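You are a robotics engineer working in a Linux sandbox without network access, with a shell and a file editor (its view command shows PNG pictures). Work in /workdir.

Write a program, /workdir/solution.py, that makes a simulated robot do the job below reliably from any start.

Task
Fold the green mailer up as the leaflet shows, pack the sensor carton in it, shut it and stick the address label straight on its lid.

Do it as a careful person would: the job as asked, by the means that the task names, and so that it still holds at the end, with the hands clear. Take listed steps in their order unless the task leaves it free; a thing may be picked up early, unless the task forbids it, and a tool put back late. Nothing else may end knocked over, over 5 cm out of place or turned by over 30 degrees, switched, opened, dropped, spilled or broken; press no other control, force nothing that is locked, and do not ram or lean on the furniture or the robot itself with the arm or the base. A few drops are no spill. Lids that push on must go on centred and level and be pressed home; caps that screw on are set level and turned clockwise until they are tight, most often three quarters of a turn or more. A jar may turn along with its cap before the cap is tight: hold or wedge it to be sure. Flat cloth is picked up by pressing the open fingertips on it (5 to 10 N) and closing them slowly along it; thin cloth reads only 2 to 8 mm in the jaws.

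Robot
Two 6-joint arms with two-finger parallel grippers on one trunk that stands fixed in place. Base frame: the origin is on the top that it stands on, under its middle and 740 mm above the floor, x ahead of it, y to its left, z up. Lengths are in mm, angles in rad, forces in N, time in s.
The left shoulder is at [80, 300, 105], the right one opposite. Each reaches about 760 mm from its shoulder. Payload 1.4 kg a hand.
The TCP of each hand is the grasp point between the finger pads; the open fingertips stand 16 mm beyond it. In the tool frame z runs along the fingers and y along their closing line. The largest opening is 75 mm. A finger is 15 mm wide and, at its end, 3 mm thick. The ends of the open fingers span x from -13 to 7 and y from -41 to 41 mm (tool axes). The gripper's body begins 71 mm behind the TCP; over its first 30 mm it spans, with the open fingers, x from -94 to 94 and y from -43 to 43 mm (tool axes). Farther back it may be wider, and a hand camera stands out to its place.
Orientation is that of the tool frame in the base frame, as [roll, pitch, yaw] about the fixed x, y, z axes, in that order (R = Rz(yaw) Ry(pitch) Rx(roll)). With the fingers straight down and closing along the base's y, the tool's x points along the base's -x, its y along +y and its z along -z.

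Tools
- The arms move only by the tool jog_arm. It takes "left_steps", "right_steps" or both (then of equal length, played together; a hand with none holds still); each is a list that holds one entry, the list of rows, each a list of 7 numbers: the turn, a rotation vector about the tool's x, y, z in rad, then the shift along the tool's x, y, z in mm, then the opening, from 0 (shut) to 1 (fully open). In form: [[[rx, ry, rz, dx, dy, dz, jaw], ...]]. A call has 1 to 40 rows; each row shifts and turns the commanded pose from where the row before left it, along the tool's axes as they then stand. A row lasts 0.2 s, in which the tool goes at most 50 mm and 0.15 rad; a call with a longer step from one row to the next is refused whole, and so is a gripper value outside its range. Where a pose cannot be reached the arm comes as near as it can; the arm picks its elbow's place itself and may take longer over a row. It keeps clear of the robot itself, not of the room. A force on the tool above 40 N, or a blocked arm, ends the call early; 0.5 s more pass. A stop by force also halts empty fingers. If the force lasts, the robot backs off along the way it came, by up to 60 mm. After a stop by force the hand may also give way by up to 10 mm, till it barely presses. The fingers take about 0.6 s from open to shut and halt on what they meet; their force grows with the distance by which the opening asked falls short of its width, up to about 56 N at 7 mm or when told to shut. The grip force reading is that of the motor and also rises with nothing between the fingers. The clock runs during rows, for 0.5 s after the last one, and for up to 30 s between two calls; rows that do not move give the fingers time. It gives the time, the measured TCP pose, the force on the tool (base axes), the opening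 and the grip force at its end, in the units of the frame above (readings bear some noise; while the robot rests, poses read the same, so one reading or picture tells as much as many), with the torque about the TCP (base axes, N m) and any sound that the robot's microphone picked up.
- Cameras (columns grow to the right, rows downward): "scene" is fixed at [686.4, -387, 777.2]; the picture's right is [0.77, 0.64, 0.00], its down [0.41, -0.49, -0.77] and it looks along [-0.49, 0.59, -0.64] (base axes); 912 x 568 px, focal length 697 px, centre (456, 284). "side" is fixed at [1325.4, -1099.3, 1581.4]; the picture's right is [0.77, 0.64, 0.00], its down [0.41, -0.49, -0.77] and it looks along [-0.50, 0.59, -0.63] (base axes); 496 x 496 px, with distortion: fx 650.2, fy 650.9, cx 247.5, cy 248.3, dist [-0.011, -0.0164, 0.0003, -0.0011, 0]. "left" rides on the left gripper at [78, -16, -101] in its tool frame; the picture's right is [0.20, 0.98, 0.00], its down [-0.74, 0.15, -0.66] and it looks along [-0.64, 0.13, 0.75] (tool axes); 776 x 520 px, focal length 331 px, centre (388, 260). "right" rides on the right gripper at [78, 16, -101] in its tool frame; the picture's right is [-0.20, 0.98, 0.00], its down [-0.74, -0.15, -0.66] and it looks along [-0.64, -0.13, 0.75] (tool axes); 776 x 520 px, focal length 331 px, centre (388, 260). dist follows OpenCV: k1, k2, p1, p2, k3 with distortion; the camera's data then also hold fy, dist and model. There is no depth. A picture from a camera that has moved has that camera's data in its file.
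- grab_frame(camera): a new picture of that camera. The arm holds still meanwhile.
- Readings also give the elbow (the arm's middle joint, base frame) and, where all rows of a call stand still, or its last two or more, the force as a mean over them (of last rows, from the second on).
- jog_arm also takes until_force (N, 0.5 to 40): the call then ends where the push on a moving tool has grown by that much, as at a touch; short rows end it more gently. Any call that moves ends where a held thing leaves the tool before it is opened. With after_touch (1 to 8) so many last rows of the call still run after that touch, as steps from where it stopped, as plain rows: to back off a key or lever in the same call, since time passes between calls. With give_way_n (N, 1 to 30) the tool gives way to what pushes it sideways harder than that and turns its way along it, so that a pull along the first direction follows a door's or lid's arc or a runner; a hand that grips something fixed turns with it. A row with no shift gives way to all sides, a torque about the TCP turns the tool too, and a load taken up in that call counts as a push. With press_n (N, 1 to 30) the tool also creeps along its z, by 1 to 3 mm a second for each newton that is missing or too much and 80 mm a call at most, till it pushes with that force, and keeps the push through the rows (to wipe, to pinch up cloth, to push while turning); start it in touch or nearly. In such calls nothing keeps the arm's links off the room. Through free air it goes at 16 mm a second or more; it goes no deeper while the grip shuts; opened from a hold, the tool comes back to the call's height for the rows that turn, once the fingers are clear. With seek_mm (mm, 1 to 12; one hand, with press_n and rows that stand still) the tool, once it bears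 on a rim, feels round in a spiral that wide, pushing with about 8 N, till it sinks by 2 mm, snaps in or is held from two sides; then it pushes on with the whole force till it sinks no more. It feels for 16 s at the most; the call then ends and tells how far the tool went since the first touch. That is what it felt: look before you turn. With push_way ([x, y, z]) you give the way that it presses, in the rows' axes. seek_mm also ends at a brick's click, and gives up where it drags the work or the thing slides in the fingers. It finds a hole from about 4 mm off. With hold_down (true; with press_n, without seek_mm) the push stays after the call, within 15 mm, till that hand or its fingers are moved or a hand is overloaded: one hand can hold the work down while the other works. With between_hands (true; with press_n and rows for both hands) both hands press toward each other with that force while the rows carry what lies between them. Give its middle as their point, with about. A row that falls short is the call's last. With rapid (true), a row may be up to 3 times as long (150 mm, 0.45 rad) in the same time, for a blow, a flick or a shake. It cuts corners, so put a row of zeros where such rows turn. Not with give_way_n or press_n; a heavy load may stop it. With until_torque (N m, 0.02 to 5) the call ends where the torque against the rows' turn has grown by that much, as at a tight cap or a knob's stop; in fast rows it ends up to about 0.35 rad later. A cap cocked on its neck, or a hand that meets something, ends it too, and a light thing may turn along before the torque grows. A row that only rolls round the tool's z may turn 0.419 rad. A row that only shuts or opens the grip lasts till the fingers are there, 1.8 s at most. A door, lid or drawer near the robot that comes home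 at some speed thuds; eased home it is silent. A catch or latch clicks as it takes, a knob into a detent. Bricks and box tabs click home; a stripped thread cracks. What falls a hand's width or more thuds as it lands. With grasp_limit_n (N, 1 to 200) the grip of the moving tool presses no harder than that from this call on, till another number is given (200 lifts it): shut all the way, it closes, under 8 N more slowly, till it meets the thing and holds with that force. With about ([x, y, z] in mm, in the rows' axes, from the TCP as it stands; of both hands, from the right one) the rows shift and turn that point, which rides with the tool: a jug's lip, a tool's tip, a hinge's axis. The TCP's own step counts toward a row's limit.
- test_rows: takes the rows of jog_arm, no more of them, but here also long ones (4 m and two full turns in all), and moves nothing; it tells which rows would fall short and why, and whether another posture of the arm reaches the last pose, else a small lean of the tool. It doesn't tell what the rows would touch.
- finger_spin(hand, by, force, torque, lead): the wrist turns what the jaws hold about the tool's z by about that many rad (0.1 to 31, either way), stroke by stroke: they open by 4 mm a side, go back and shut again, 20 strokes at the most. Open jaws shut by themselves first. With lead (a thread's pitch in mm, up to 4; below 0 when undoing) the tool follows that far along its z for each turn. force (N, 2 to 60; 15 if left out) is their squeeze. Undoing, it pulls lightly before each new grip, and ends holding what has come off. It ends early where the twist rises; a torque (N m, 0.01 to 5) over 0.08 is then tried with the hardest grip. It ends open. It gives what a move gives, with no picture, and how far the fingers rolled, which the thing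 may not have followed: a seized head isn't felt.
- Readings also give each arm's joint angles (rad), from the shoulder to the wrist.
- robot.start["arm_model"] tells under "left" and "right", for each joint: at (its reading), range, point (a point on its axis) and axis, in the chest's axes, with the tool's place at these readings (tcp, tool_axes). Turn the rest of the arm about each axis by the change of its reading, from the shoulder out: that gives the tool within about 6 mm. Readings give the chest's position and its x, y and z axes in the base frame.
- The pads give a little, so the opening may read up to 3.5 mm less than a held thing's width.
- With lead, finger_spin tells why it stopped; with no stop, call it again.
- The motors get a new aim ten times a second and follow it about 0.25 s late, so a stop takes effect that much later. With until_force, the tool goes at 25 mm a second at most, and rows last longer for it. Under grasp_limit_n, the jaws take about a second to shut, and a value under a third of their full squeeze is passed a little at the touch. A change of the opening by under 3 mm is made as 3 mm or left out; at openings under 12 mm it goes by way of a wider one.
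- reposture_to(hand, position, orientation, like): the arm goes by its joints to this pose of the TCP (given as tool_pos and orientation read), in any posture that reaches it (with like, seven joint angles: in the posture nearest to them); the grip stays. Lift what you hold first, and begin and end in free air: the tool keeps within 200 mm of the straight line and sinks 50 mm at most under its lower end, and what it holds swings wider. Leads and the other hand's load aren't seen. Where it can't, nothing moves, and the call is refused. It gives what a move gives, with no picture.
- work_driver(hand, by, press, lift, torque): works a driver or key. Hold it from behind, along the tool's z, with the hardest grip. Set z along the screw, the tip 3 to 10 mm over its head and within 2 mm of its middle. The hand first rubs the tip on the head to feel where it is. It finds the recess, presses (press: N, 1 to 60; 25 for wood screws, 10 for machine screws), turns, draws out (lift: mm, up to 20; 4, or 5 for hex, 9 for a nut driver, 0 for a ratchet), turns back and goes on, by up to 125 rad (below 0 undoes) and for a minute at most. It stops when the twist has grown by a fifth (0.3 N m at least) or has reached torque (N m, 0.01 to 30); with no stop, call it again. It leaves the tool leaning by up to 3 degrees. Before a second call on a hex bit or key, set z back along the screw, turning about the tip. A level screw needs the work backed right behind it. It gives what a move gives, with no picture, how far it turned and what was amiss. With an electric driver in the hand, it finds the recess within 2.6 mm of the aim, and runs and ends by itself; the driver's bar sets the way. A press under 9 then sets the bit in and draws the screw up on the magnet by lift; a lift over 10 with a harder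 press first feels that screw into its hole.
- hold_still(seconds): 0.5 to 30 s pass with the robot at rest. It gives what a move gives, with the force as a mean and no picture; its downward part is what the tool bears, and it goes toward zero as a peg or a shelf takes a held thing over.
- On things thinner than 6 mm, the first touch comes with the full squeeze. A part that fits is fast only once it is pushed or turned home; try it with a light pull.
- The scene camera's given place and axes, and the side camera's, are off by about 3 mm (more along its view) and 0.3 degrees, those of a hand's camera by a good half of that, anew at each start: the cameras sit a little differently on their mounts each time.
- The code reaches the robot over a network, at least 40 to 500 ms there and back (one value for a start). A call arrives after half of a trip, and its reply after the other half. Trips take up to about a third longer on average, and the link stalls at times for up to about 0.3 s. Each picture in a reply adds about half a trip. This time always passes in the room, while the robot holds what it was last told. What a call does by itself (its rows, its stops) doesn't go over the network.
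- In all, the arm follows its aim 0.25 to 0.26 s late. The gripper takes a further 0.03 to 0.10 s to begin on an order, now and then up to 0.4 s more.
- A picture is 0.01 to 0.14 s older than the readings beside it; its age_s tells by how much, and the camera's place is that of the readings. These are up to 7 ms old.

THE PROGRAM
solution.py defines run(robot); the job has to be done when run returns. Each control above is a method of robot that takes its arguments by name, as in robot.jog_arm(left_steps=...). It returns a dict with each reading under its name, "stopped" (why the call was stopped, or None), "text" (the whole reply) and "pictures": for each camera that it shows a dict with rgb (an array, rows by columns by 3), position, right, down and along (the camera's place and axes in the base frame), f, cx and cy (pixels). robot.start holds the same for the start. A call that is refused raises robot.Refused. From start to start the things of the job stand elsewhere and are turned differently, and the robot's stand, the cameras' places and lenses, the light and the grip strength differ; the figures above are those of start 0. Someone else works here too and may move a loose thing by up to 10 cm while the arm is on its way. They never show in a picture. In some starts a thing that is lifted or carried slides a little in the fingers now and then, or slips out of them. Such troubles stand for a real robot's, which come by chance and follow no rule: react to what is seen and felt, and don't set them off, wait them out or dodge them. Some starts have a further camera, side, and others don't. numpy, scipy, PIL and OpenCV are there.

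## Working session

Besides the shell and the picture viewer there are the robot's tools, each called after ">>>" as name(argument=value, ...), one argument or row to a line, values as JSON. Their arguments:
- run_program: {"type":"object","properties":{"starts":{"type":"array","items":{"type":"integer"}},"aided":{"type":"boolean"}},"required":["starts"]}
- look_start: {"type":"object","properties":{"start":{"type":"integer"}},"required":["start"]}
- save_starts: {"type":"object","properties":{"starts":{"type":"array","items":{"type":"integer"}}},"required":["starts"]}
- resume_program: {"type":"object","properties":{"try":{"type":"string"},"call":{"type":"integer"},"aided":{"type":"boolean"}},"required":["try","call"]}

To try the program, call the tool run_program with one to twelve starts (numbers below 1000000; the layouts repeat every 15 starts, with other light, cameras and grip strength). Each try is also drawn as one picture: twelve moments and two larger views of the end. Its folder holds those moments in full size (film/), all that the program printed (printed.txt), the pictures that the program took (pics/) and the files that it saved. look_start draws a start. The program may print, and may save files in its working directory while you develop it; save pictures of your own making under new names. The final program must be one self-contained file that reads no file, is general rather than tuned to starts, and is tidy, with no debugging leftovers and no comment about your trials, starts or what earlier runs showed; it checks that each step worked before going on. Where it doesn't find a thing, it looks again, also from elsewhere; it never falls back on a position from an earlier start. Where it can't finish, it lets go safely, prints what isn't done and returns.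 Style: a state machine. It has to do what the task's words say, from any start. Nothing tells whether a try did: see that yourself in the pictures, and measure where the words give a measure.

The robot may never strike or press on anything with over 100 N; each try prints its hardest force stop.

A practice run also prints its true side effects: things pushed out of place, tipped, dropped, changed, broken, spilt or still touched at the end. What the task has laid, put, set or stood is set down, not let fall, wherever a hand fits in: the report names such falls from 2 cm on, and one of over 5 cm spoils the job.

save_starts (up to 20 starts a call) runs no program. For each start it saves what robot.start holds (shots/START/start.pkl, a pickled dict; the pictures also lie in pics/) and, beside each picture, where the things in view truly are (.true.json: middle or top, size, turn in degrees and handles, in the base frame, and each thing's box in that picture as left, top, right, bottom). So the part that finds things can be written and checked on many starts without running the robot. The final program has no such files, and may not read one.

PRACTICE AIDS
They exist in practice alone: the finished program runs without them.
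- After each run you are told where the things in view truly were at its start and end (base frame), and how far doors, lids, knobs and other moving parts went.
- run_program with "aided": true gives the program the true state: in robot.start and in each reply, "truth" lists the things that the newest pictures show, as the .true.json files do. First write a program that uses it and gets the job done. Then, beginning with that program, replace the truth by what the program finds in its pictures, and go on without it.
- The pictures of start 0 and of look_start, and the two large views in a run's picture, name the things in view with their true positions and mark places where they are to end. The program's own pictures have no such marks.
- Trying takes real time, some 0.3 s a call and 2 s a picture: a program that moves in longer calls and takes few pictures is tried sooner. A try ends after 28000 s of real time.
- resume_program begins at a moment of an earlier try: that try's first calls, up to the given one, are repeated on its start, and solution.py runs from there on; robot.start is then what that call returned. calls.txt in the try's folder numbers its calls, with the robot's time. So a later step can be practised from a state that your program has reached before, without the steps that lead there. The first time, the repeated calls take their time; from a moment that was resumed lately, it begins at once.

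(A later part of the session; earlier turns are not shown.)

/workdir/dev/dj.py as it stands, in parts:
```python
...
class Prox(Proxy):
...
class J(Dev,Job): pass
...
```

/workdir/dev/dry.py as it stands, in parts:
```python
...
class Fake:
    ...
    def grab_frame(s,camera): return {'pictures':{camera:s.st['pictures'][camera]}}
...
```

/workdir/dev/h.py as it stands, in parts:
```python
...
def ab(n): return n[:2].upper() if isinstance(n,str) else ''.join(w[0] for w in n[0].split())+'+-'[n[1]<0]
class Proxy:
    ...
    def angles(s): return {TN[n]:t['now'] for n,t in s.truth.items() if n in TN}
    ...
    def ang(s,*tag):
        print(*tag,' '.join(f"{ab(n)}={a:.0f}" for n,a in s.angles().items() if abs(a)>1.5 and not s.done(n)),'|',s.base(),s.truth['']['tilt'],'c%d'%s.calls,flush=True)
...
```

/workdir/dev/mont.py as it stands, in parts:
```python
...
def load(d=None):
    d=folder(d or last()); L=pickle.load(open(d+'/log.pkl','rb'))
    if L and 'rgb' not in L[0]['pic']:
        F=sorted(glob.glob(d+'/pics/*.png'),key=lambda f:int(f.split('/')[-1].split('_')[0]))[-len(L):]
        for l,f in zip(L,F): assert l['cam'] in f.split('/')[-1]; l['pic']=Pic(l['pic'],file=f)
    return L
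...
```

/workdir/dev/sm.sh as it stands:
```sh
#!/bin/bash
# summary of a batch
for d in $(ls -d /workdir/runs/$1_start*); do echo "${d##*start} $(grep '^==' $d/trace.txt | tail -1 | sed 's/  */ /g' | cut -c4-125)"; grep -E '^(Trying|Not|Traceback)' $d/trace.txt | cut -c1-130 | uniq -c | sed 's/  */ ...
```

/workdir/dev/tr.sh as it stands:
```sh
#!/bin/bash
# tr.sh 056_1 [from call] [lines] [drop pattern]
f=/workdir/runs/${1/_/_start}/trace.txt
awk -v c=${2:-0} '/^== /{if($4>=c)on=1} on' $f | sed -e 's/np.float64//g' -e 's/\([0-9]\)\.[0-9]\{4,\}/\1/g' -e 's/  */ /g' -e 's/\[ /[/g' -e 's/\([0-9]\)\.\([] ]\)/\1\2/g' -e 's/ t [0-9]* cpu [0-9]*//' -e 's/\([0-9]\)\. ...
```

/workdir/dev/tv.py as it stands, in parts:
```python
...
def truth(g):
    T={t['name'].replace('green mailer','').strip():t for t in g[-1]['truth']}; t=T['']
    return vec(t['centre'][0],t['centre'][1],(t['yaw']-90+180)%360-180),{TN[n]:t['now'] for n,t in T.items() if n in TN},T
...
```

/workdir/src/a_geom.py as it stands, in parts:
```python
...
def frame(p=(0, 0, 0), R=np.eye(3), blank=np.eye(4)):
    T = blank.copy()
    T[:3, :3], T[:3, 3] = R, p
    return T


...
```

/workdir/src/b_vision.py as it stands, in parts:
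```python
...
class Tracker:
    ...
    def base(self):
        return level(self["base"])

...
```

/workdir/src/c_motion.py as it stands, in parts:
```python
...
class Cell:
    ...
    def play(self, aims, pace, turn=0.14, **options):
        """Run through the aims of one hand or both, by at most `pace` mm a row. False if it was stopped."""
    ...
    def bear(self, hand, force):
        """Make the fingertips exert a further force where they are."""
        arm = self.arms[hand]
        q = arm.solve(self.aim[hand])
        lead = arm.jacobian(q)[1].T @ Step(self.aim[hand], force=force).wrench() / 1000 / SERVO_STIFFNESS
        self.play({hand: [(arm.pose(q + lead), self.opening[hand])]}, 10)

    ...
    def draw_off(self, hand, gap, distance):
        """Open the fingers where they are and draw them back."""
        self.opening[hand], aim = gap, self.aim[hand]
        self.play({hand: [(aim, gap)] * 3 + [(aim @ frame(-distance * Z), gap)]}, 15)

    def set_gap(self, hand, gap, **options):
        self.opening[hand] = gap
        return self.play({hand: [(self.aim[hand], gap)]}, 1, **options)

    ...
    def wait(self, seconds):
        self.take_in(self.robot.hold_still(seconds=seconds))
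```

```bash
cd /workdir/dev; ./sm.sh 068; for n in 208 210; do echo "--- $n"; ./tr.sh 068_$n 0 400 | grep -A22 -m2 "roll up a side" | grep -E "roll|shut|light|down|TEXT" | cut -c1-150; done
```

```text
135 clear_hands call 505 t 1039 cpu 123 carton [-4. -1. 19.] yaw -90 tilt 0 z [3.0, 35.0] label [ 6. 20. 59.] yaw 90 tilt 2 z 
137 clear_hands call 474 t 1033 cpu 122 carton [-6. -2. 19.] yaw -89 tilt 0 z [3.0, 35.0] label [ 2. 20. 59.] yaw 89 tilt 2 z 
139 clear_hands call 467 t 1204 cpu 121 carton [-4. -3. 19.] yaw -90 tilt 0 z [3.0, 35.0] label [ 1. 18. 59.] yaw 91 tilt 2 z 
142 clear_hands call 465 t 999 cpu 122 carton [-5. -2.1 19. ] yaw -90 tilt 0 z [3.0, 35.0] label [ 7.6 22.1 59. ] yaw 91 tilt 
146 clear_hands call 531 t 1264 cpu 146 carton [-5.9 -4.2 19. ] yaw -90 tilt 0 z [3.0, 35.0] label [ 4.3 20.2 59. ] yaw 90 til
148 clear_hands call 479 t 1134 cpu 125 carton [-6. -2. 19.] yaw -90 tilt 0 z [3.0, 35.0] label [ 2. 20. 59.] yaw 92 tilt 2 z 
149 clear_hands call 486 t 1024 cpu 113 carton [-5. -1. 19.] yaw -90 tilt 0 z [3.0, 35.0] label [ 6. 20. 59.] yaw 92 tilt 2 z 
200 clear_hands call 488 t 1048 cpu 117 carton [-5.9 -2.2 19. ] yaw -89 tilt 0 z [3.0, 35.0] label [ 4.3 21.2 59. ] yaw 92 til
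203 clear_hands call 524 t 1101 cpu 139 carton [ 1.1 -0.9 19. ] yaw -90 tilt 0 z [3.0, 35.0] label [ 2.8 22.2 59. ] yaw 91 til
204 clear_hands call 517 t 1122 cpu 133 carton [ 1. 0. 19.] yaw -90 tilt 0 z [3.0, 35.0] label [ 5.3 20.2 59. ] yaw 90 tilt 2 
208 clear_hands call 475 t 1086 cpu 117 carton [-5. -1.2 19. ] yaw -90 tilt 0 z [3.0, 35.0] label [ 6.3 19.2 59. ] yaw 91 tilt
210 clear_hands call 483 t 1000 cpu 125 carton [-2. 1. 19.] yaw -90 tilt 0 z [3.0, 35.0] label [-0.7 18. 59. ] yaw 92 tilt 2 z
--- 208
 roll up a side ((22,20,20,-1),25) l [23 -226 31] F[0 3 -1] gap 14/0 fe+=85 FR=88 fe-=86 be+=82 o-=26 BA=88 be-=85 w+=-2 | [340 -53 -180]
 rolled l [20 -76 19] F[0 0 1] gap 29/2 o=89 t=98 i=58 BA=86 c273
 shut l [21 -85 19] F[1 2 4] gap 8/32 o=90 t=68 i=111 BA=86 c275
 light l [21 -85 18] F[0 1 11] gap 8/32 o=90 t=69 i=111 BA=86 c277
 down l [21 -85 17] F[-2 4 18] gap 8/31 o=90 t=69 i=110 BA=86 c278
 rolled l [22 -81 36] F[-1 -1 0] gap 28/0 o=87 t=66 i=83 BA=86 c284
 shut l [22 -87 37] F[-1 0 0] gap 8/58 o=90 t=68 i=111 BA=86 c285
 light l [24 -87 36] F[2 -2 5] gap 9/7 o=90 t=69 i=110 BA=86 c287
 TEXT 288 None ['heard: click, click']
 down l [22 -87 7] F[0 0 7] gap 9/6 o=90 t=81 i=98 BA=88 c288
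 down r [54 55 34] F[-1 -1 -1] gap 2/47 fe+=84 FR=89 o+=26 be+=81 BA=88 w+=-2 | [344 -52 -180] 1 c308
 roll up a side ((22,10,20,1),25) r [16 227 30] F[-1 0 1] gap 13/0 fe+=84 FR=89 o+=26 be+=81 BA=88 w+=-2 | [336 53 -180]
 rolled r [20 74 15] F[0 0 1] gap 29/0 o=88 t=98 i=58 BA=88 c333
 shut r [21 82 16] F[1 0 3] gap 8/58 o=90 t=70 i=110 BA=88 c334
 TEXT 336 None ['heard: click, click']
 light r [21 83 12] F[0 -1 6] gap 9/5 o=90 t=81 i=99 BA=88 c336
 down r [22 83 5] F[0 0 8] gap 9/6 o=90 t=81 i=99 BA=89 c337
 down r [-5 1 31] F[1 0 -1] gap 54/27 w+=-2 | [339 4 -179]
--- 210
 roll up a side ((22,20,20,-1),35) l [20 -227 28] F[1 1 1] gap 13/0 FR=89 fe-=84 fe+=83 o-=24 BA=88 be-=84 be+=82 | [341 -50 -180]
 rolled l [19 -75 19 ] F[0 -1 3] gap 29/1 o=88 t=98 i=59 BA=86 c296
 shut l [20 -84 18] F[1 3 3] gap 8/56 o=90 t=73 i=106 BA=86 c297
 TEXT 299 None ['heard: click, click']
 light l [21 -84 16] F[1 2 8] gap 9/8 o=90 t=79 i=100 BA=86 c299
 down l [21 -84 7] F[0 1 12] gap 9/5 o=90 t=81 i=98 BA=87 c300
 down r [54 54 36] F[0 0 0] gap 2/49 FR=89 fe+=83 o+=26 BA=88 be+=82 | [345 -52 -180] 1 c320
 roll up a side ((22,10,20,1),25) r [16 227 31] F[2 -1 1] gap 13/0 FR=88 fe+=83 o+=26 BA=88 be+=82 | [340 52 -180]
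 rolled r [20 75 19] F[0 0 3] gap 29/1 o=88 t=98 i=57 BA=88 c344
 shut r [20 83 19] F[0 -1 4] gap 8/56 o=90 t=67 i=112 BA=88 c345
 TEXT 347 None ['heard: click, click']
 light r [21 84 16] F[0 -1 9] gap 9/8 o=90 t=79 i=100 BA=88 c347
 down r [22 84 5] F[-1 -1 13] gap 9/5 o=90 t=81 i=98 BA=89 c348
 down l [-3 9 28] F[-1 1 0] gap 54/27 | [337 9 -180]
```

```bash
cd /workdir/dev; for n in 210 135; do echo "--- $n"; ./tr.sh 068_$n 0 500 | sed -n '/== fold_flaps/,/== take_label/p' | cut -c1-150; done
```

```text
--- 210
== fold_flaps call 377 carton [-4 2 19] yaw -91 tilt 0 z [3, 35]
 wings (22,) | [337 9 -180]
 look 105 l 358/411 1s err [0 -1 0] w++3 TU+3
 look 107 r 287/316 1s err [0 -1 0] w-+3 TU+3
 together l [-59 -112 136] F[3 0 2] gap 23/0 | [337 9 -180]
 r [-60 110 135] F[0 -1 0] gap 24/0 | [337 9 -180]
 together l [-58 -111 136] F[-1 1 1] gap 2/56 w+=2 w-=4 | [339 9 -180]
 r [-60 110 135] F[0 0 0] gap 2/56 w+=2 w-=4 | [339 9 -180]
 together l [-18 -92 136] F[2 -1 0] gap 2/56 w+=143 | [342 -24 -159]
 r [-58 64 137] F[-1 0 0] gap 2/56 w+=143 | [342 -24 -159]
 together l [-61 -78 136] F[-2 1 1] gap 2/56 w+=87 | [341 -26 -178]
 r [-32 114 137] F[-2 -1 1] gap 2/56 w+=87 | [341 -26 -178]
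 together l [-62 -79 137] F[-1 0 -1] gap 15/0 w+=86 | [342 -26 -178]
 r [-31 114 137] F[1 1 0] gap 2/56 w+=86 | [342 -26 -178]
 together l [-62 -78 136] F[-1 1 -1] gap 2/56 w+=86 | [342 -25 -179]
 r [-31 114 137] F[0 0 0] gap 2/56 w+=86 | [342 -25 -179]
 together l [-28 -48 138] F[0 2 0] gap 2/56 w+=86 w-=83 | [343 -27 -179]
 r [-32 114 137] F[1 0 -1] gap 2/56 w+=86 w-=83 | [343 -27 -179]
 together l [-38 -68 137] F[0 2 0] gap 2/56 w+=85 w-=48 | [344 -25 -179]
 r [-32 114 137] F[0 0 1] gap 2/56 w+=85 w-=48 | [344 -25 -179]
 leans l [1 -100 114] F[0 0 8] gap 2/56 w+=84 LI=27 w-=46 | [343 -26 -179]
 look 109 r 252/284 1s err [0 -1 0] LI+3
 fold the tuck flap (1,32,47,1) r [-42 31 200] F[2 0 2] gap 55/0 w+=84 LI=27 w-=46 | [343 -26 -179]
 tuck 6 r 43 f 2 r [-17 33 195] F[3 1 2] gap 55/0 w+=84 LI=27 w-=46 TU=6 | [343 -26 -179]
 tuck 9 r 42 f 3 r [-16 33 194 ] F[3 2 3] gap 55/0 w+=84 LI=27 w-=46 TU=9 | [343 -26 -179]
 tuck 13 r 42 f 4 r [-13 33 192] F[3 1 2] gap 55/0 w+=84 LI=27 w-=46 TU=10 | [343 -26 -179]
 tuck 17 r 42 f 5 r [-11 33 190] F[4 1 7] gap 55/0 w+=84 LI=28 w-=46 TU=14 | [343 -26 -179]
 tuck 21 r 42 f 6 r [-9 33 188] F[3 -1 6] gap 55/0 w+=84 LI=28 w-=46 TU=18 | [343 -26 -179]
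 tuck 30 r 42 f 6 r [-4 33 182] F[3 0 4] gap 55/0 w+=84 LI=28 w-=46 TU=28 | [343 -26 -179]
 tuck 44 r 41 f 6 r [0 33 173] F[3 0 5] gap 55/0 w+=84 LI=28 w-=46 TU=44 | [343 -26 -179]
 tuck 55 r 38 f 6 r [0 34 165] F[1 0 5] gap 55/0 w+=84 LI=28 w-=46 TU=56 | [343 -26 -179]
 tuck 66 r 36 f 6 r [0 35 158] F[-1 0 4] gap 56/0 w+=84 LI=28 w-=46 TU=68 | [343 -26 -179]
 tuck 81 r 35 f 5 r [-1 35 149] F[0 0 4] gap 56/0 w+=84 LI=28 w-=46 TU=83 | [343 -26 -179]
 tuck 92 r 32 f 5 r [-4 35 144] F[-2 -1 4] gap 53/1 w+=84 LI=28 w-=46 TU=93 | [343 -26 -179]
 tuck 105 r 31 f 5 r [-8 35 139] F[-4 -1 2] gap 50/1 w+=84 LI=28 w-=45 TU=106 | [344 -26 -179]
 pinched r [-10 33 135] F[-1 -1 5] gap 21/2 w+=84 LI=28 w-=45 TU=140 | [346 -25 -178]
 together l [13 -78 104] F[0 0 1] gap 2/56 w+=85 LI=34 w-=89 TU=143 | [347 -25 -179]
 r [-2 33 125] F[0 0 6] gap 22/3 w+=85 LI=34 w-=89 TU=143 | [347 -25 -179]
 together l [61 -78 108] F[1 1 0] gap 15/0 w+=85 LI=34 w-=85 TU=142 | [348 -25 -179]
 r [-3 33 125] F[0 0 6] gap 22/3 w+=85 LI=34 w-=85 TU=142 | [348 -25 -179]
 sunk r [30 37 71] F[1 -1 6] gap 37/0 w+=88 LI=74 w-=88 TU=118 | [348 -27 -178]
 trimmed r [35 40 71] F[1 0 3] gap 36/0 w+=88 LI=75 w-=88 TU=117 | [344 -31 -178]
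 rocked r [48 43 76] F[-1 0 1] gap 48/0 w+=89 LI=80 w-=89 TU=98 | [341 -32 -179]
 down r [51 43 61] F[0 0 4] gap 54/0 w+=89 LI=91 w-=89 TU=88 | [341 -32 -179]
 pressed r [51 46 59 ] F[-2 -2 15] gap 54/0 w+=89 LI=91 w-=89 TU=88 | [341 -32 -179]
 off r [45 33 104] F[0 0 0] gap 54/0 w+=89 LI=91 w-=89 TU=88 | [341 -32 -179]
== press_home call 429
== take_label call 429
--- 135
== fold_flaps call 401 carton [-4 -1 19 ] yaw -91 tilt 0 z [3, 35]
 wings (22,) | [335 9 179]
 together l [-56 -112 136] F[1 1 0] gap 23/0 | [335 9 179]
 r [-60 110 136] F[0 0 1] gap 24/0 | [335 9 179]
 together l [-57 -112 135] F[0 -1 -1] gap 2/56 w-=2 | [334 9 179]
 r [-59 110 135] F[0 0 0] gap 2/56 w-=2 | [334 9 179]
 together l [-17 -96 135] F[1 -1 1] gap 2/56 w+=142 | [338 -22 -159]
 r [-61 64 138 ] F[-2 -2 -2] gap 2/56 w+=142 | [338 -22 -159]
 together l [-60 -80 137] F[-2 0 -1] gap 1/55 w+=86 | [338 -25 -179]
 r [-35 113 137] F[1 2 0] gap 2/56 w+=86 | [338 -25 -179]
 together l [-61 -81 137] F[0 0 -1] gap 16/0 w+=86 | [338 -26 -179]
 r [-35 114 137] F[2 1 1] gap 2/56 w+=86 | [338 -26 -179]
 together l [-61 -81 138] F[-1 1 0] gap 2/56 w+=86 | [338 -25 -179]
 r [-35 114 137] F[0 0 1] gap 2/56 w+=86 | [338 -25 -179]
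 together l [-27 -49 140] F[-1 1 0] gap 2/56 w+=85 w-=84 | [340 -26 -179]
 r [-36 114 138] F[1 0 -1] gap 2/56 w+=85 w-=84 | [340 -26 -179]
 together l [-38 -69 138] F[0 1 0] gap 2/57 w+=84 w-=49 | [341 -24 -180]
 r [-35 114 137] F[0 0 0] gap 2/56 w+=84 w-=49 | [341 -24 -180]
 leans l [1 -101 114] F[-4 3 11] gap 2/55 w+=83 LI=27 w-=48 | [340 -24 -180]
 look 116 r 241/258 1s err [-1 -2 0] LI+3
 look 118 r 230/239 1s err [-1 -1 0] be--3
 fold the tuck flap (1,32,47,1) r [-40 32 202] F[-3 -1 -1] gap 56/0 w+=83 LI=27 w-=48 | [341 -25 -180]
 tuck 5 r 40 f 2 r [-21 34 194] F[3 0 1] gap 56/0 w+=83 LI=27 w-=48 TU=5 | [341 -25 -180]
 tuck 8 r 40 f 3 r [-19 34 193 ] F[4 0 2] gap 56/0 w+=83 LI=27 w-=48 TU=8 | [341 -25 -180]
 tuck 13 r 40 f 4 r [-16 34 190] F[2 -1 3] gap 56/0 w+=83 LI=28 w-=47 TU=11 | [341 -25 179]
 tuck 16 r 40 f 5 r [-14 34 189] F[3 0 4] gap 56/0 w+=83 LI=28 w-=47 TU=13 | [341 -25 179]
 tuck 21 r 40 f 6 r [-11 34 187] F[3 -1 5] gap 56/0 w+=83 LI=28 w-=47 TU=18 | [341 -25 179]
 tuck 30 r 40 f 6 r [-7 35 182 ] F[4 1 5] gap 56/0 w+=83 LI=28 w-=47 TU=28 | [341 -25 179]
 tuck 43 r 38 f 6 r [-4 35 173] F[3 1 5] gap 56/0 w+=83 LI=28 w-=47 TU=42 | [341 -25 179]
 tuck 58 r 36 f 5 r [-2 35 163] F[1 0 4] gap 56/0 w+=83 LI=28 w-=47 TU=58 | [341 -25 179]
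 tuck 68 r 31 f 5 r [-6 34 157] F[1 0 6] gap 56/0 w+=83 LI=28 w-=47 TU=69 | [341 -25 179]
 tuck 81 r 29 f 5 r [-7 34 151] F[-1 0 4] gap 53/0 w+=83 LI=28 w-=47 TU=82 | [341 -25 179]
 tuck 93 r 27 f 5 r [-10 34 147 ] F[-1 -1 5] gap 53/1 w+=83 LI=28 w-=47 TU=93 | [341 -25 179]
 tuck 110 r 26 f 4 r [-14 34 140] F[-1 -1 6] gap 50/0 w+=83 LI=28 w-=47 TU=108 | [342 -25 -180]
 pinched r [-14 31 135] F[0 -1 5] gap 22/2 w+=83 LI=28 w-=45 TU=138 | [346 -24 -178]
 together l [11 -79 105] F[2 0 3] gap 1/56 w+=84 LI=33 w-=88 TU=140 | [348 -23 -179]
 r [-10 32 128] F[-1 0 6] gap 22/2 w+=84 LI=33 w-=88 TU=140 | [348 -23 -179]
 together l [62 -78 110 ] F[1 0 0] gap 16/0 w+=85 LI=33 w-=85 TU=140 | [348 -23 -179]
 r [-9 32 127] F[-1 -2 6] gap 22/3 w+=85 LI=33 w-=85 TU=140 | [348 -23 -179]
 sunk r [25 37 72] F[-1 -2 6] gap 36/0 w+=88 LI=74 w-=88 TU=115 | [349 -27 -179]
 trimmed r [29 40 73] F[3 1 1] gap 37/1 w+=88 LI=74 w-=88 TU=113 | [346 -29 -179]
 rocked r [43 43 75] F[-2 -1 1] gap 48/0 w+=89 LI=81 w-=89 TU=97 | [342 -31 -180]
 down r [46 44 61] F[-1 0 5] gap 54/1 w+=89 LI=91 w-=89 TU=88 | [342 -32 -180]
 pressed r [47 46 58] F[-3 0 14] gap 54/0 w+=89 LI=91 w-=89 TU=88 | [342 -32 -180]
 off r [44 33 105] F[0 0 -1] gap 54/0 w+=89 LI=91 w-=89 TU=88 | [342 -32 -180]
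 look 120 r 309/327 1s err [-1 0 0] be--3
== press_home call 453
== take_label call 453
```

```bash
cd /workdir/runs; ls 067_start208; sed -n 270,300p 067_start208/calls.txt | cut -c1-220; for d in 064_* 068_*; do echo -n "$d: "; grep -E "^  (rolled|shut|light|down) .* o=|heard: click" $d/trace.txt | sed -E -e 's/.*heard: click, click.*/CC/' -e 's/.*heard: click.*/C/' -e 's/^  rolled (.) .*t=([0-9]*).* i=([0-9]*).*/|\1 t\2 i\3/' -e 's/^  (shut|light|down) .*gap ([0-9.]*)\/([0-9]*).* t=(-?[0-9]*).*/\2\/\3:\4/' | tr '\n' ' '; echo; done
```

```text
calls.txt
film
film.png
pics
printed.txt
solution.py
270 613.5 s jog_arm
271 616.0 s jog_arm
272 617.6 s jog_arm
273 618.5 s jog_arm
274 619.5 s jog_arm
275 623.2 s hold_still
276 625.3 s jog_arm
277 625.5 s grab_frame
278 625.9 s grab_frame
279 627.5 s test_rows
280 632.9 s jog_arm
281 633.1 s grab_frame
282 633.5 s grab_frame
283 634.9 s test_rows
284 643.4 s jog_arm
285 644.3 s jog_arm
286 645.3 s jog_arm
287 646.2 s jog_arm
288 648.9 s hold_still
289 650.5 s jog_arm
290 652.0 s jog_arm
291 653.3 s jog_arm
292 655.4 s jog_arm
293 656.8 s jog_arm
294 658.5 s jog_arm
295 660.0 s jog_arm
296 660.9 s jog_arm
297 661.9 s jog_arm
298 664.6 s hold_still
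299 665.7 s jog_arm
300 667.1 s jog_arm
064_start120: |l t98 i60 8.9/31:68 8.9/31:68 8.7/30:68 |l t67 i86 8.6/56:70 9.1/7:71 CC 9.3/4:82 |r t98 i57 8.6/56:69 CC 9.3/7:80 9.5/5:81 
064_start121: |l t98 i60 8.6/45:69 CC 9.4/7:79 9.6/6:80 |r t98 i58 8.6/59:74 CC 9.4/8:79 9.6/6:80 
064_start122: |l t98 i60 8.7/34:69 8.7/33:69 8.7/33:69 |l t69 i108 8.7/54:72 9.5/7:76 CC 9.4/6:80 |r t98 i60 8.7/53:76 CC 9.5/8:79 9.5/5:81 
064_start123: |l t97 i59 8.5/60:75 CC 9.4/8:79 9.4/6:81 |r t98 i57 8.5/60:68 CC 9.5/6:80 9.6/7:81 
064_start124: |l t98 i59 8.4/58:70 CC 9.5/8:80 9.5/5:80 |r t99 i57 8.4/58:69 CC 9.5/8:79 9.7/5:81 
064_start125: |l t98 i59 8.6/58:73 CC 9.4/8:80 9.4/6:81 |r t98 i57 8.6/58:69 CC 9.6/6:79 9.9/6:80 
064_start126: |l t98 i58 8.5/58:72 CC 9.2/7:80 9.5/5:81 |r t98 i59 8.5/58:68 CC 9.5/7:79 9.8/7:81 
064_start127: |l t98 i59 8.8/51:71 CC 9.8/7:79 10.0/5:81 |r t98 i57 8.5/51:72 CC 9.2/6:79 9.5/6:80 
064_start128: |l t98 i59 8.6/54:71 CC 9.2/7:80 9.2/5:82 |r t98 i56 8.6/54:69 CC 9.2/7:79 9.6/5:82 
064_start131: |l t98 i59 8.5/58:67 CC 9.4/6:80 9.4/5:80 |r t98 i58 8.5/58:71 CC 9.4/6:80 9.7/6:80 
064_start133: |l t97 i57 8.6/58:71 CC 9.6/8:79 9.4/6:82 |r t98 i57 8.4/58:73 CC 9.2/7:80 9.2/7:81 
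064_start134: |l t98 i58 8.4/52:70 CC 9.6/7:79 9.4/7:80 |r t98 i58 8.6/46:69 CC 9.4/6:80 9.4/7:80 
068_start135: |l t98 i59 8.4/56:69 CC 9.2/7:79 9.4/5:81 |r t98 i59 8.6/56:68 CC 9.6/7:79 9.6/6:81 
068_start137: |l t98 i59 8.4/54:71 CC 9.3/6:80 9.6/5:81 |r t98 i57 8.7/54:69 CC 9.6/7:79 9.6/5:82 
068_start139: |l t98 i58 8.6/58:71 CC 9.4/8:79 9.5/5:81 |r t98 i56 8.7/44:73 CC 9.4/6:80 9.5/5:82 
068_start142: |l t98 i58 8.5/51:70 CC 9.4/7:79 9.4/6:80 |r t98 i57 8.5/51:69 CC 9.5/8:80 9.4/6:81 
068_start146: |l t98 i60 8.6/42:68 8.6/42:68 8.6/42:68 |l t67 i86 8.3/58:69 9.4/7:72 CC 9.4/5:83 |r t98 i59 8.6/58:73 CC 9.9/7:79 9.9/5:81 
068_start148: |l t98 i58 8.6/58:69 CC 9.6/7:79 9.6/6:80 |r t98 i59 8.6/49:75 CC 9.2/7:80 9.2/7:82 
068_start149: |l t98 i60 8.6/52:68 CC 9.6/8:80 9.6/4:81 |r t98 i59 8.6/52:73 CC 9.2/7:80 9.2/6:81 
068_start200: |l t97 i59 8.4/58:72 CC 9.3/8:80 9.3/5:82 |r t98 i59 8.7/50:73 CC 9.6/8:79 9.6/5:81 
068_start203: |l t98 i58 8.5/55:69 CC 9.5/8:80 9.4/7:80 |r t98 i59 8.7/54:74 CC 9.5/7:79 9.4/7:80 
068_start204: |l t97 i58 8.4/52:73 CC 9.6/7:80 9.2/6:81 |r t98 i57 8.4/51:69 9.6/7:76 CC 9.6/6:80 
068_start208: |l t98 i58 8.6/32:68 8.6/32:69 8.6/31:69 |l t66 i83 8.4/58:68 9.1/7:69 CC 9.4/6:81 |r t98 i58 8.4/58:70 CC 9.4/5:81 9.4/6:81 
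068_start210: |l t98 i59 8.6/56:73 CC 9.2/8:79 9.6/5:81 |r t98 i57 8.6/56:67 CC 9.2/8:79 9.2/5:81 
```

```bash
cd /workdir/runs; f() { awk -v a=$2 -v b=$3 'NR>1&&$1>=a&&$1<=b{printf "%s%s%.1f ", ($4=="hold_still"?"\n"$1" ":""), substr($4,1,1), $2-p} {p=$2} END{print ""}' $1/calls.txt; }; f 067_start208 284 520; echo; f 068_start208 268 290;  f 068_start208 328 338; ls 067_start208/pics | wc -l
```

```text
j8.5 j0.9 j1.0 j0.9 
288 h2.7 j1.6 j1.5 j1.3 j2.1 j1.4 j1.7 j1.5 j0.9 j1.0 
298 h2.7 j1.1 j1.4 j1.2 j4.1 j1.4 j1.7 j1.1 j1.1 j1.0 
308 h2.7 j1.5 j1.5 j1.5 j2.2 j1.7 j1.7 j1.8 j0.9 j0.9 
318 h2.8 j1.1 j1.0 j1.7 j4.5 j2.2 j1.7 j2.7 j1.8 g0.2 g0.4 j2.5 j2.3 t0.4 j4.8 j7.8 j5.4 g0.2 g0.5 j6.2 j4.3 g0.3 g0.3 j6.7 g0.2 g0.3 j3.4 j1.0 j1.3 j1.3 j1.8 j1.0 j2.1 t0.4 j6.4 g0.2 g0.4 t3.8 j0.9 j1.0 j1.4 j1.7 j2.5 j1.6 
362 h3.8 j2.1 g0.2 g0.3 t2.1 j4.6 g0.2 g0.3 t1.3 j5.0 j1.0 j1.1 j1.1 
375 h2.8 j2.1 j1.4 j1.4 j0.9 j1.7 j1.7 j1.0 j1.2 j1.1 
385 h2.8 j1.1 j1.5 j1.1 j3.8 j1.3 j1.8 j1.1 j0.9 j0.9 
395 h2.8 j1.1 j1.4 j1.6 j2.1 j1.8 j1.6 j1.8 j0.9 j0.9 
405 h2.8 j1.1 j1.4 j1.8 j4.6 j2.1 j1.8 j2.3 j1.7 g0.2 g0.4 j2.6 j2.4 t0.3 j4.7 j7.7 j5.6 g0.2 g0.4 j6.2 j4.7 g0.2 g0.3 j5.9 g0.4 g0.3 j5.3 j0.9 j1.4 j1.7 j1.8 j0.9 j2.1 t0.4 j6.4 g0.2 g0.4 t3.7 j0.9 j1.0 j1.4 j1.7 j2.6 j1.5 j1.0 j0.9 
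451 h3.7 j2.2 g0.2 g0.3 t2.0 j3.5 g0.3 g0.3 t1.8 j6.7 j1.0 j1.2 j1.1 
464 h2.7 j1.0 j1.5 j1.3 j0.9 j1.0 
470 h2.7 j0.9 j1.6 j1.3 j1.6 j1.1 
476 h2.7 j1.0 j1.6 j1.5 j1.2 j1.1 
482 h2.7 j0.9 j1.6 j2.5 j1.8 g0.2 g0.3 j2.7 j2.3 t0.3 j4.6 j7.6 j5.5 g0.3 g0.3 j7.7 j4.3 g0.2 g0.4 j9.5 g0.2 g0.3 j5.0 j7.6 j5.1 g0.2 g0.4 j7.3 j4.0 g0.2 g0.4 j6.2 

t2.0 j8.7 j0.9 j0.9 j1.0 
273 h2.7 j1.6 j0.9 j1.0 j1.3 j2.3 j1.9 j1.7 j1.2 j1.2 j0.9 
284 h2.7 j1.1 j1.5 j1.3 j4.1 j1.6 j1.7 
t1.6 j8.2 j1.0 j1.1 j1.0 
333 h2.7 j1.1 j1.4 j1.9 j1.8 j1.5 
254
```

```bash
cd /workdir/runs; f() { awk -v a=$2 -v b=$3 'NR>1&&$1>=a&&$1<=b{printf "%s%s%.1f ", ($4=="hold_still"?"\n"$1" ":""), substr($4,1,1), $2-p} {p=$2} END{print ""}' $1/calls.txt; }; f 067_start210 370 480; echo; f 068_start210 377 430; ls 067_start210/pics | grep png | tail -42 | tr '\n' ' '; cat ../dev/pm.py
```

```text
g0.1 j3.9 j1.3 j3.8 
374 h6.6 j2.2 j2.0 j1.2 j3.2 
379 h3.5 j1.8 j1.9 j3.8 g0.1 g0.1 t2.6 j7.8 g0.0 g0.1 t0.7 j0.7 j1.6 j1.0 j0.9 j0.8 j0.7 j0.8 j1.0 j0.9 j1.1 j1.4 j1.0 j1.0 j1.3 j4.7 j2.4 j4.6 j1.0 j1.0 j6.6 j1.9 j2.6 
412 h8.5 j3.0 g0.1 g0.1 t2.4 j7.9 r0.9 j6.5 r0.7 g0.1 g0.1 j9.8 j1.3 
425 h8.6 j3.4 g0.0 g0.1 j7.7 g0.0 j4.2 j0.7 j0.8 g0.0 j2.8 j0.7 j0.8 j2.0 j1.1 j4.6 j6.1 j1.4 j0.7 t0.7 j3.8 g0.1 g0.1 t4.2 j8.6 j0.7 j3.9 j4.2 g0.0 g0.2 j5.4 j4.7 g0.0 g0.1 j6.5 j6.3 j1.3 j0.8 t1.3 j3.6 g0.0 g0.1 t1.7 j6.8 j3.9 j3.9 g0.1 g0.1 j4.8 j4.6 g0.1 g0.1 j6.2 j6.1 j1.4 j0.8 

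g0.1 j10.4 g0.1 g0.1 t1.0 j5.8 g0.0 g0.1 j2.2 j1.4 j4.2 
388 h6.5 j2.0 j2.0 j1.2 j3.2 
393 h3.5 j1.8 j2.2 j3.9 g0.1 g0.1 t2.4 j6.4 g0.0 g0.2 t0.8 j0.8 j1.6 j0.8 j0.7 j0.8 j0.7 j0.8 j1.0 j0.9 j1.0 j1.0 j0.9 j1.1 j1.4 j4.7 j2.4 j3.8 j0.8 j1.5 j2.6 j2.0 j1.3 
426 h8.6 j3.7 g0.1 g0.1 t1.3 
386_left.png 387_scene.png 393_left.png 394_scene.png 396_left.png 397_scene.png 400_right.png 401_scene.png 414_right.png 415_scene.png 418_right.png 419_scene.png 446_right.png 447_scene.png 453_left.png 454_scene.png 459_left.png 460_scene.png 462_left.png 466_left.png 478_right.png 479_scene.png 485_left.png 486_scene.png 489_right.png 490_scene.png 497_right.png 498_scene.png 503_left.png 504_scene.png 507_right.png 508_scene.png 516_right.png 517_scene.png 523_left.png 524_scene.png 527_right.png 528_scene.png 531_left.png 532_scene.png 535_right.png 536_scene.png """pm.py run n... : montage of the program's pictures"""
import sys,glob,cv2,numpy as np,mont
d=mont.folder(sys.argv[1]); F=[glob.glob(f'{d}/pics/{int(n):03d}_*.png')[0] for n in sys.argv[2:]]
mont.mont([np.clip(255*(cv2.imread(f)/255.)**(1/1.4),0,255).astype(np.uint8) for f in F],3 if len(F)>4 else 2,500 if len(F)>4 else 700,'/workdir/v/m.png',[f.split('/')[-1][:-4] for f in F])
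```

```bash
cd /workdir/dev; sed -n 403,412p ../runs/067_start210/calls.txt; cat > exp.py <<'E'
from dj import *
def run(robot):
    st=robot.start
    print(st['text'][:1500])
    if st['t']>700: 
        p=Prox(robot,None,0); p.ang('now'); return
    p=Prox(robot,pickle.load(open('/workdir/shots/13/start.pkl','rb'))['arm_model'],288); p.start.setdefault('chest position',[0,0,104.9]); c=J(p); h=LEFT
    def tr(tag):
        A=p.angles(); print(tag,'gap',c.gap(h),c.readings[h+'_gripper_force'],'F',c.readings[h+'_contact_force'],'z %.1f'%c.readings[h+'_tool_pos'][2],*[f'{ab(n)}={A[n]:.1f}' for n in (('outer',-1),('top',-1),('inner',-1),'back','front',('back ear',-1),('front ear',-1),('back ear',1))],p.base(),p.truth['']['tilt'],p.truth[''].get('foot_top_z'))
    def go(dz,gap,pace=2): c.play({h:[(frame(dz*Z)@c.aim[h],gap)]},pace)
    tr('start')
    c.set_gap(h,0,grasp_limit_n=200); tr('shut')
    c.set_gap(h,0); tr('shut')
    c.set_gap(h,0,grasp_limit_n=4); tr('light')
    u=c.aim[h]; c.bear(h,-7*Z); tr('bear'); go(-14,0); tr('down')
    c.play({h:[(u,0)]},8); c.draw_off(h,29,0); go(17,29,8); c.wait(2); tr('open')
    c.set_gap(h,0,grasp_limit_n=200); tr('shut')
    c.set_gap(h,0,grasp_limit_n=4); tr('light')
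    c.bear(h,-7*Z); tr('bear')
    for k in range(3): go(-11,0); tr('down')
    robot.grab_frame(camera='left'); robot.grab_frame(camera='scene'); robot.grab_frame(camera='right')
E
```

```text
403 821.5 s jog_arm
404 826.2 s jog_arm
405 828.6 s jog_arm
406 833.2 s jog_arm
407 834.2 s jog_arm
408 835.2 s jog_arm
409 841.8 s jog_arm
410 843.7 s jog_arm
411 846.3 s jog_arm
412 854.8 s hold_still
```

>>> resume_program(
  try="067_start208",
  call=288,
  aided=true,
)

```text
start 208: the program ran to its end; ended at 675 s after 18 calls; force stops 0; side effects: post box is still touched; post box front is still touched; post box left side is still touched; post box left inner is still touched; picture: runs/069_start208/film.png
truly, at the start (base frame, mm): green mailer middle [262.0, 288.0, 2.0], turned 68.0 degrees; sensor carton middle [134.0, -110.0, 16.0], turned 90.0 degrees; green mailer inside top [258.0, 289.0, 3.0], turned 68.0 degrees; address label middle [129.0, 560.0, 75.0], turned 90.0 degrees; green mailer right front ear middle [382.0, 357.0, 2.0], turned to -0.0 degrees (shut 90.0, open 0.0); green mailer front wall middle [341.0, 255.0, 2.0], turned to 0.0 degrees (shut 90.0, open 0.0); green mailer right outer wall middle [307.0, 396.0, 2.0], turned to -0.0 degrees (shut 90.0, open 0.0); green mailer right wall top middle [319.0, 426.0, 2.0], turned to 0.0 degrees (shut 90.0, open 0.0); green mailer right inner wall middle [331.0, 456.0, 2.0], turned to 0.0 degrees (shut 90.0, open 0.0); green mailer left front ear middle [298.0, 154.0, 2.0], turned to -0.0 degrees (shut 90.0, open 0.0); green mailer right back ear middle [226.0, 421.0, 2.0], turned to 0.0 degrees (shut 90.0, open 0.0); green mailer left outer wall middle [217.0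, 179.0, 2.0], turned to -0.0 degrees (shut 90.0, open 0.0); green mailer back wall middle [183.0, 321.0, 2.0], turned to -0.0 degrees (shut 90.0, open 0.0); green mailer left wall top middle [205.0, 149.0, 2.0], turned to 0.0 degrees (shut 90.0, open 0.0); green mailer left back ear middle [142.0, 218.0, 2.0], turned to 0.0 degrees (shut 90.0, open 0.0); green mailer left inner wall middle [193.0, 120.0, 2.0], turned to 0.0 degrees (shut 90.0, open 0.0)
truly, at the end (base frame, mm): green mailer middle [341.0, -52.0, 2.0], turned -90.0 degrees; sensor carton middle [134.0, -110.0, 16.0], turned 90.0 degrees; green mailer inside top [345.0, -52.0, 3.0], turned -90.0 degrees; address label middle [129.0, 560.0, 75.0], turned 90.0 degrees; green mailer left front ear middle [309.0, 33.0, 30.0], turned to 89.8 degrees (shut 90.0, open 0.0); green mailer left outer wall middle [341.0, 36.0, 31.0], turned to 90.3 degrees (shut 90.0, open 0.0); green mailer left inner wall middle [341.0, 30.0, 34.0], turned to 114.0 degrees (shut 90.0, open 0.0); green mailer right front ear middle [309.0, -138.0, 30.0], turned to 86.8 degrees (shut 90.0, open 0.0); green mailer left wall top middle [341.0, 33.0, 61.0], turned to 65.9 degrees (shut 90.0, open 0.0); green mailer front wall middle [284.0, -52.0, 30.0], turned to 88.7 degrees (shut 90.0, open 0.0); green mailer left back ear middle [377.0, 33.0, 32.0], turned to 89.9 degrees (shut 90.0, open 0.0); green mailer right outer wall middle [341.0, -169.0, 2.0], turned to 0.1 degrees (shut 90.0, open 0.0); green mailer right back ear middle [377.0, -141.0, 32.0], turned to 81.2 degrees (shut 90.0, open 0.0); green mailer right wall top middle [341.0, -202.0, 2.0], turned to 0.1 degrees (shut 90.0, open 0.0); green mailer back wall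 middle [402.0, -52.0, 30.0], turned to 82.3 degrees (shut 90.0, open 0.0); green mailer left lid wing middle [412.0, 46.0, 114.0], turned to 1.4 degrees (shut 90.0, open 0.0)
truly, parts that move: green mailer right front ear turns from 90 (shut) to 0 (open) degrees: -0 at the start, -7.1 to 166.5 on the way, 86.8 at the end; green mailer front wall turns from 90 (shut) to 0 (open) degrees: 0 at the start, 0 to 139.9 on the way, 88.7 at the end; green mailer right outer wall turns from 90 (shut) to 0 (open) degrees: -0 at the start, -0 to 0.6 on the way, 0.1 at the end; green mailer right wall top turns from 90 (shut) to 0 (open) degrees: 0 at the start, -0.2 to 0.1 on the way, 0.1 at the end; green mailer right inner wall turns from 90 (shut) to 0 (open) degrees: 0 at the start, -0.1 to 0 on the way, -0 at the end; green mailer left front ear turns from 90 (shut) to 0 (open) degrees: -0 at the start, -7.1 to 164.2 on the way, 89.8 at the end; green mailer right back ear turns from 90 (shut) to 0 (open) degrees: 0 at the start, -13.8 to 149.7 on the way, 81.2 at the end; green mailer left outer wall turns from 90 (shut) to 0 (open) degrees: -0 at the start, -0 to 90.4 on the way, 90.3 at the end
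.01]
left_finger_gap: 29.0
left_gripper_force: 0.7
left_joint angles: [0.815, 0.365, 0.0, 1.745, 0.848, 1.703, 0.85]
left_elbow: [138.0, 217.0, 351.9]
right_tool_pos: [285.1, -106.2, 47.6]
right_orientation: [-3.131, 0.761, -1.531]
right_contact_force: [-1.4, -0.3, 17.0]
right_mean force: [-0.75, -0.97, 16.64]
right_ft_torque: [0.17, -0.05, 0.01]
right_finger_gap: 2.4
right_gripper_force: 58.0
right_joint angles: [0.456, -0.099, 0.0, 2.321, 0.543, 0.892, -1.018]
right_elbow: [54.0, -302.9, 368.0]
chest position: [0.0, -0.1, 104.8]
chest axes: [[1.0, 0.0, 0.0002], [0.0, 1.0, -0.0001], [-0.0002, 0.0001, 1.0]]
stops so far: 2
start gap 29.0 0.7 F [0.4, 0.0, 1.0] z 33.1 o-=88.5 t-=71.4 i-=86.9 BA=82.2 FR=88.7 be-=89.2 fe-=89.4 be+=81.2 [ 341.  -52. -180.] 0 [0.0, 3.0]
shut gap 8.4 57.4 F [-1.2, 2.9, 1.6] z 31.1 o-=90.4 t-=67.1 i-=112.9 BA=82.5 FR=88.7 be-=89.9 fe-=89.9 be+=81.2 [ 341.  -52. -180.] 0 [0.0, 3.0]
shut gap 8.4 57.8 F [1.0, 3.8, 1.5] z 31.1 o-=90.4 t-=67.1 i-=112.9 BA=82.5 FR=88.7 be-=89.9 fe-=89.9 be+=81.2 [ 341.  -52. -180.] 0 [0.0, 3.0]
light gap 9.1 7.2 F [0.0, 1.2, 1.1] z 31.1 o-=90.4 t-=67.1 i-=112.8 BA=82.5 FR=88.7 be-=90.0 fe-=90.0 be+=81.2 [ 341.  -52. -180.] 0 [0.0, 3.0]
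bear gap 9.1 7.2 F [0.7, 0.7, 6.6] z 30.5 o-=90.4 t-=67.2 i-=112.8 BA=82.5 FR=88.7 be-=90.0 fe-=90.0 be+=81.2 [ 341.  -52. -180.] 0 [0.0, 3.0]
down gap 9.6 5.3 F [0.2, 1.2, 8.9] z 20.2 o-=90.3 t-=70.2 i-=109.8 BA=82.6 FR=88.7 be-=89.9 fe-=89.8 be+=81.2 [ 341.  -52. -180.] 0 [0.0, 3.0]
open gap 28.8 0.5 F [0.2, -1.2, 0.4] z 42.2 o-=88.3 t-=57.9 i-=97.7 BA=82.1 FR=88.7 be-=89.2 fe-=89.4 be+=81.2 [ 341.  -52. -180.] 0 [0.0, 3.0]
shut gap 8.4 57.8 F [0.7, 2.6, 1.0] z 42.2 o-=90.4 t-=64.6 i-=115.2 BA=82.2 FR=88.8 be-=90.0 fe-=89.9 be+=81.2 [ 341.  -52. -180.] 0 [0.0, 3.0]
light gap 9.1 7.0 F [0.2, 2.3, 0.7] z 42.1 o-=90.4 t-=64.6 i-=115.2 BA=82.2 FR=88.8 be-=90.0 fe-=90.0 be+=81.2 [ 341.  -52. -180.] 0 [0.0, 3.0]
bear gap 9.1 6.3 F [1.7, 0.1, 5.4] z 41.5 o-=90.4 t-=64.6 i-=115.2 BA=82.2 FR=88.7 be-=90.0 fe-=90.0 be+=81.2 [ 341.  -52. -180.] 0 [0.0, 3.0]
down gap 9.4 4.9 F [0.0, 1.3, 5.1] z 35.0 o-=90.4 t-=65.1 i-=114.7 BA=82.3 FR=88.7 be-=90.0 fe-=89.9 be+=81.2 [ 341.  -52. -180.] 0 [0.0, 3.0]
down gap 9.4 5.0 F [-0.2, 0.4, 5.4] z 24.7 o-=90.3 t-=65.6 i-=114.3 BA=82.3 FR=88.7 be-=89.9 fe-=89.8 be+=81.2 [ 341.  -52. -180.] 0 [0.0, 3.0]
down gap 9.4 4.9 F [0.3, 1.4, 13.0] z 19.9 o-=90.3 t-=65.9 i-=114.0 BA=82.3 FR=88.7 be-=89.9 fe-=89.8 be+=81.2 [ 341.  -52. -180.] 0 [0.0, 3.0]
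```

>>> resume_program(
  try="067_start210",
  call=406,
  aided=true,
)

```text
start 210: the program ran to its end; ended at 833 s after 0 calls; force stops 0; side effects: post box lid is still touched; post box flap is still touched; picture: runs/070_start210/film.png
truly, at the start (base frame, mm): green mailer middle [261.0, 243.0, 2.0], turned 127.0 degrees; sensor carton middle [125.0, -120.0, 16.0], turned 89.0 degrees; green mailer inside top [258.0, 241.0, 3.0], turned 127.0 degrees; address label middle [138.0, 550.0, 75.0], turned 89.0 degrees; green mailer front wall middle [330.0, 294.0, 2.0], turned to 0.0 degrees (shut 90.0, open 0.0); green mailer left front ear middle [395.0, 206.0, 2.0], turned to -0.0 degrees (shut 90.0, open 0.0); green mailer right front ear middle [263.0, 382.0, 2.0], turned to -0.0 degrees (shut 90.0, open 0.0); green mailer left outer wall middle [332.0, 149.0, 2.0], turned to -0.0 degrees (shut 90.0, open 0.0); green mailer left wall top middle [351.0, 123.0, 2.0], turned to 0.0 degrees (shut 90.0, open 0.0); green mailer left inner wall middle [370.0, 98.0, 2.0], turned to 0.0 degrees (shut 90.0, open 0.0); green mailer right outer wall middle [191.0, 338.0, 2.0], turned to -0.0 degrees (shut 90.0, open 0.0); green mailer back wall middle [193.0, 192.0, 2.0], turned to -0.0 degrees (shut 90.0, open 0.0); green mailer left back ear middle [260.0, 105.0, 2.0], turned to 0.0 degrees (shut 90.0, open 0.0); green mailer right wall top middle [172.0, 363.0, 2.0], turned to 0.0 degrees (shut 90.0, open 0.0); green mailer right inner wall middle [153.0, 389.0, 2.0], turned to 0.0 degrees (shut 90.0, open 0.0); green mailer right back ear middle [128.0, 281.0, 2.0], turned to 0.0 degrees (shut 90.0, open 0.0)
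truly, at the end (base frame, mm): green mailer middle [343.0, -25.0, 3.0], turned -96.0 degrees; sensor carton middle [351.0, -29.0, 21.0], turned 85.0 degrees; green mailer inside top [347.0, -25.0, 5.0], turned -96.0 degrees; address label middle [138.0, 550.0, 75.0], turned 89.0 degrees; green mailer tuck flap middle [343.0, -25.0, 130.0], turned to 156.4 degrees (shut 90.0, open 0.0); green mailer right lid wing middle [341.0, -104.0, 99.0], turned to 83.2 degrees (shut 90.0, open 0.0); green mailer lid middle [368.0, -27.0, 109.0], turned to 29.0 degrees (shut 90.0, open 0.0); green mailer right wall top middle [333.0, -109.0, 61.0], turned to 95.0 degrees (shut 90.0, open 0.0); green mailer left lid wing middle [358.0, 54.0, 99.0], turned to 81.8 degrees (shut 90.0, open 0.0); green mailer left front ear middle [320.0, 63.0, 30.0], turned to 89.5 degrees (shut 90.0, open 0.0); green mailer left wall top middle [350.0, 60.0, 61.0], turned to 95.1 degrees (shut 90.0, open 0.0); green mailer right inner wall middle [334.0, -106.0, 32.0], turned to 85.4 degrees (shut 90.0, open 0.0); green mailer right outer wall middle [333.0, -113.0, 32.0], turned to 89.6 degrees (shut 90.0, open 0.0); green mailer front wall middle [286.0, -19.0, 30.0], turned to 89.5 degrees (shut 90.0, open 0.0); green mailer right back ear middle [364.0, -113.0, 31.0], turned to 89.5 degrees (shut 90.0, open 0.0); green mailer right front ear middle [302.0, -106.0, 30.0], turned to 89.5 degrees (shut 90.0, open 0.0)
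truly, parts that move: green mailer front wall turns from 90 (shut) to 0 (open) degrees: 0 at the start, 0 to 138.5 on the way, 89.5 at the end; green mailer left front ear turns from 90 (shut) to 0 (open) degrees: -0 at the start, -5.3 to 160 on the way, 89.5 at the end; green mailer right front ear turns from 90 (shut) to 0 (open) degrees: -0 at the start, -5.3 to 160.1 on the way, 89.5 at the end; green mailer left outer wall turns from 90 (shut) to 0 (open) degrees: -0 at the start, -1 to 90.4 on the way, 89.5 at the end; green mailer left wall top turns from 90 (shut) to 0 (open) degrees: 0 at the start, 0 to 98.7 on the way, 95.1 at the end; green mailer left inner wall turns from 90 (shut) to 0 (open) degrees: 0 at the start, 0 to 107.6 on the way, 84.6 at the end; green mailer right outer wall turns from 90 (shut) to 0 (open) degrees: -0 at the start, -0 to 90.3 on the way, 89.6 at the end; green mailer back wall turns from 90 (shut) to 0 (open) degrees: -0 at the start, -0.3 to 148.5 on the way, 91.1 at the end
t: 833.2
left_tool_pos: [265.4, 52.6, 111.3]
left_orientation: [3.014, 1.424, 3.012]
left_contact_force: [-0.2, -0.8, 0.2]
left_ft_torque: [0.0, 0.02, -0.02]
left_finger_gap: 15.8
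left_gripper_force: 0.1
left_joint angles: [1.382, -0.129, 0.0, 2.539, -0.175, 2.904, 0.634]
left_elbow: [57.0, 314.1, 367.1]
right_tool_pos: [341.2, -72.1, 125.5]
right_orientation: [-2.004, 0.538, -0.904]
right_contact_force: [0.6, 0.0, 0.0]
right_ft_torque: [0.02, 0.06, 0.04]
right_finger_gap: 36.0
right_gripper_force: 2.3
right_joint angles: [0.702, -0.401, 0.0, 2.677, -0.33, 1.388, -1.063]
right_elbow: [-4.0, -353.9, 348.0]
right joints allow a turn about the tool's z of: [3.142, -0.873]
chest position: [-0.0, -0.0, 105.0]
chest axes: [[1.0, 0.0, 0.0], [0.0, 1.0, 0.0], [0.0, 0.0, 1.0]]
stops so far: 2
stopped in row 15 (right hand): the arm was blocked (hand on something outside); the commanded pose is now the measured one
now TU=156 w+=83 LI=29 w-=82 fe-=90 t-=95 FR=90 | [343. -25. 174.] 2 c0
```

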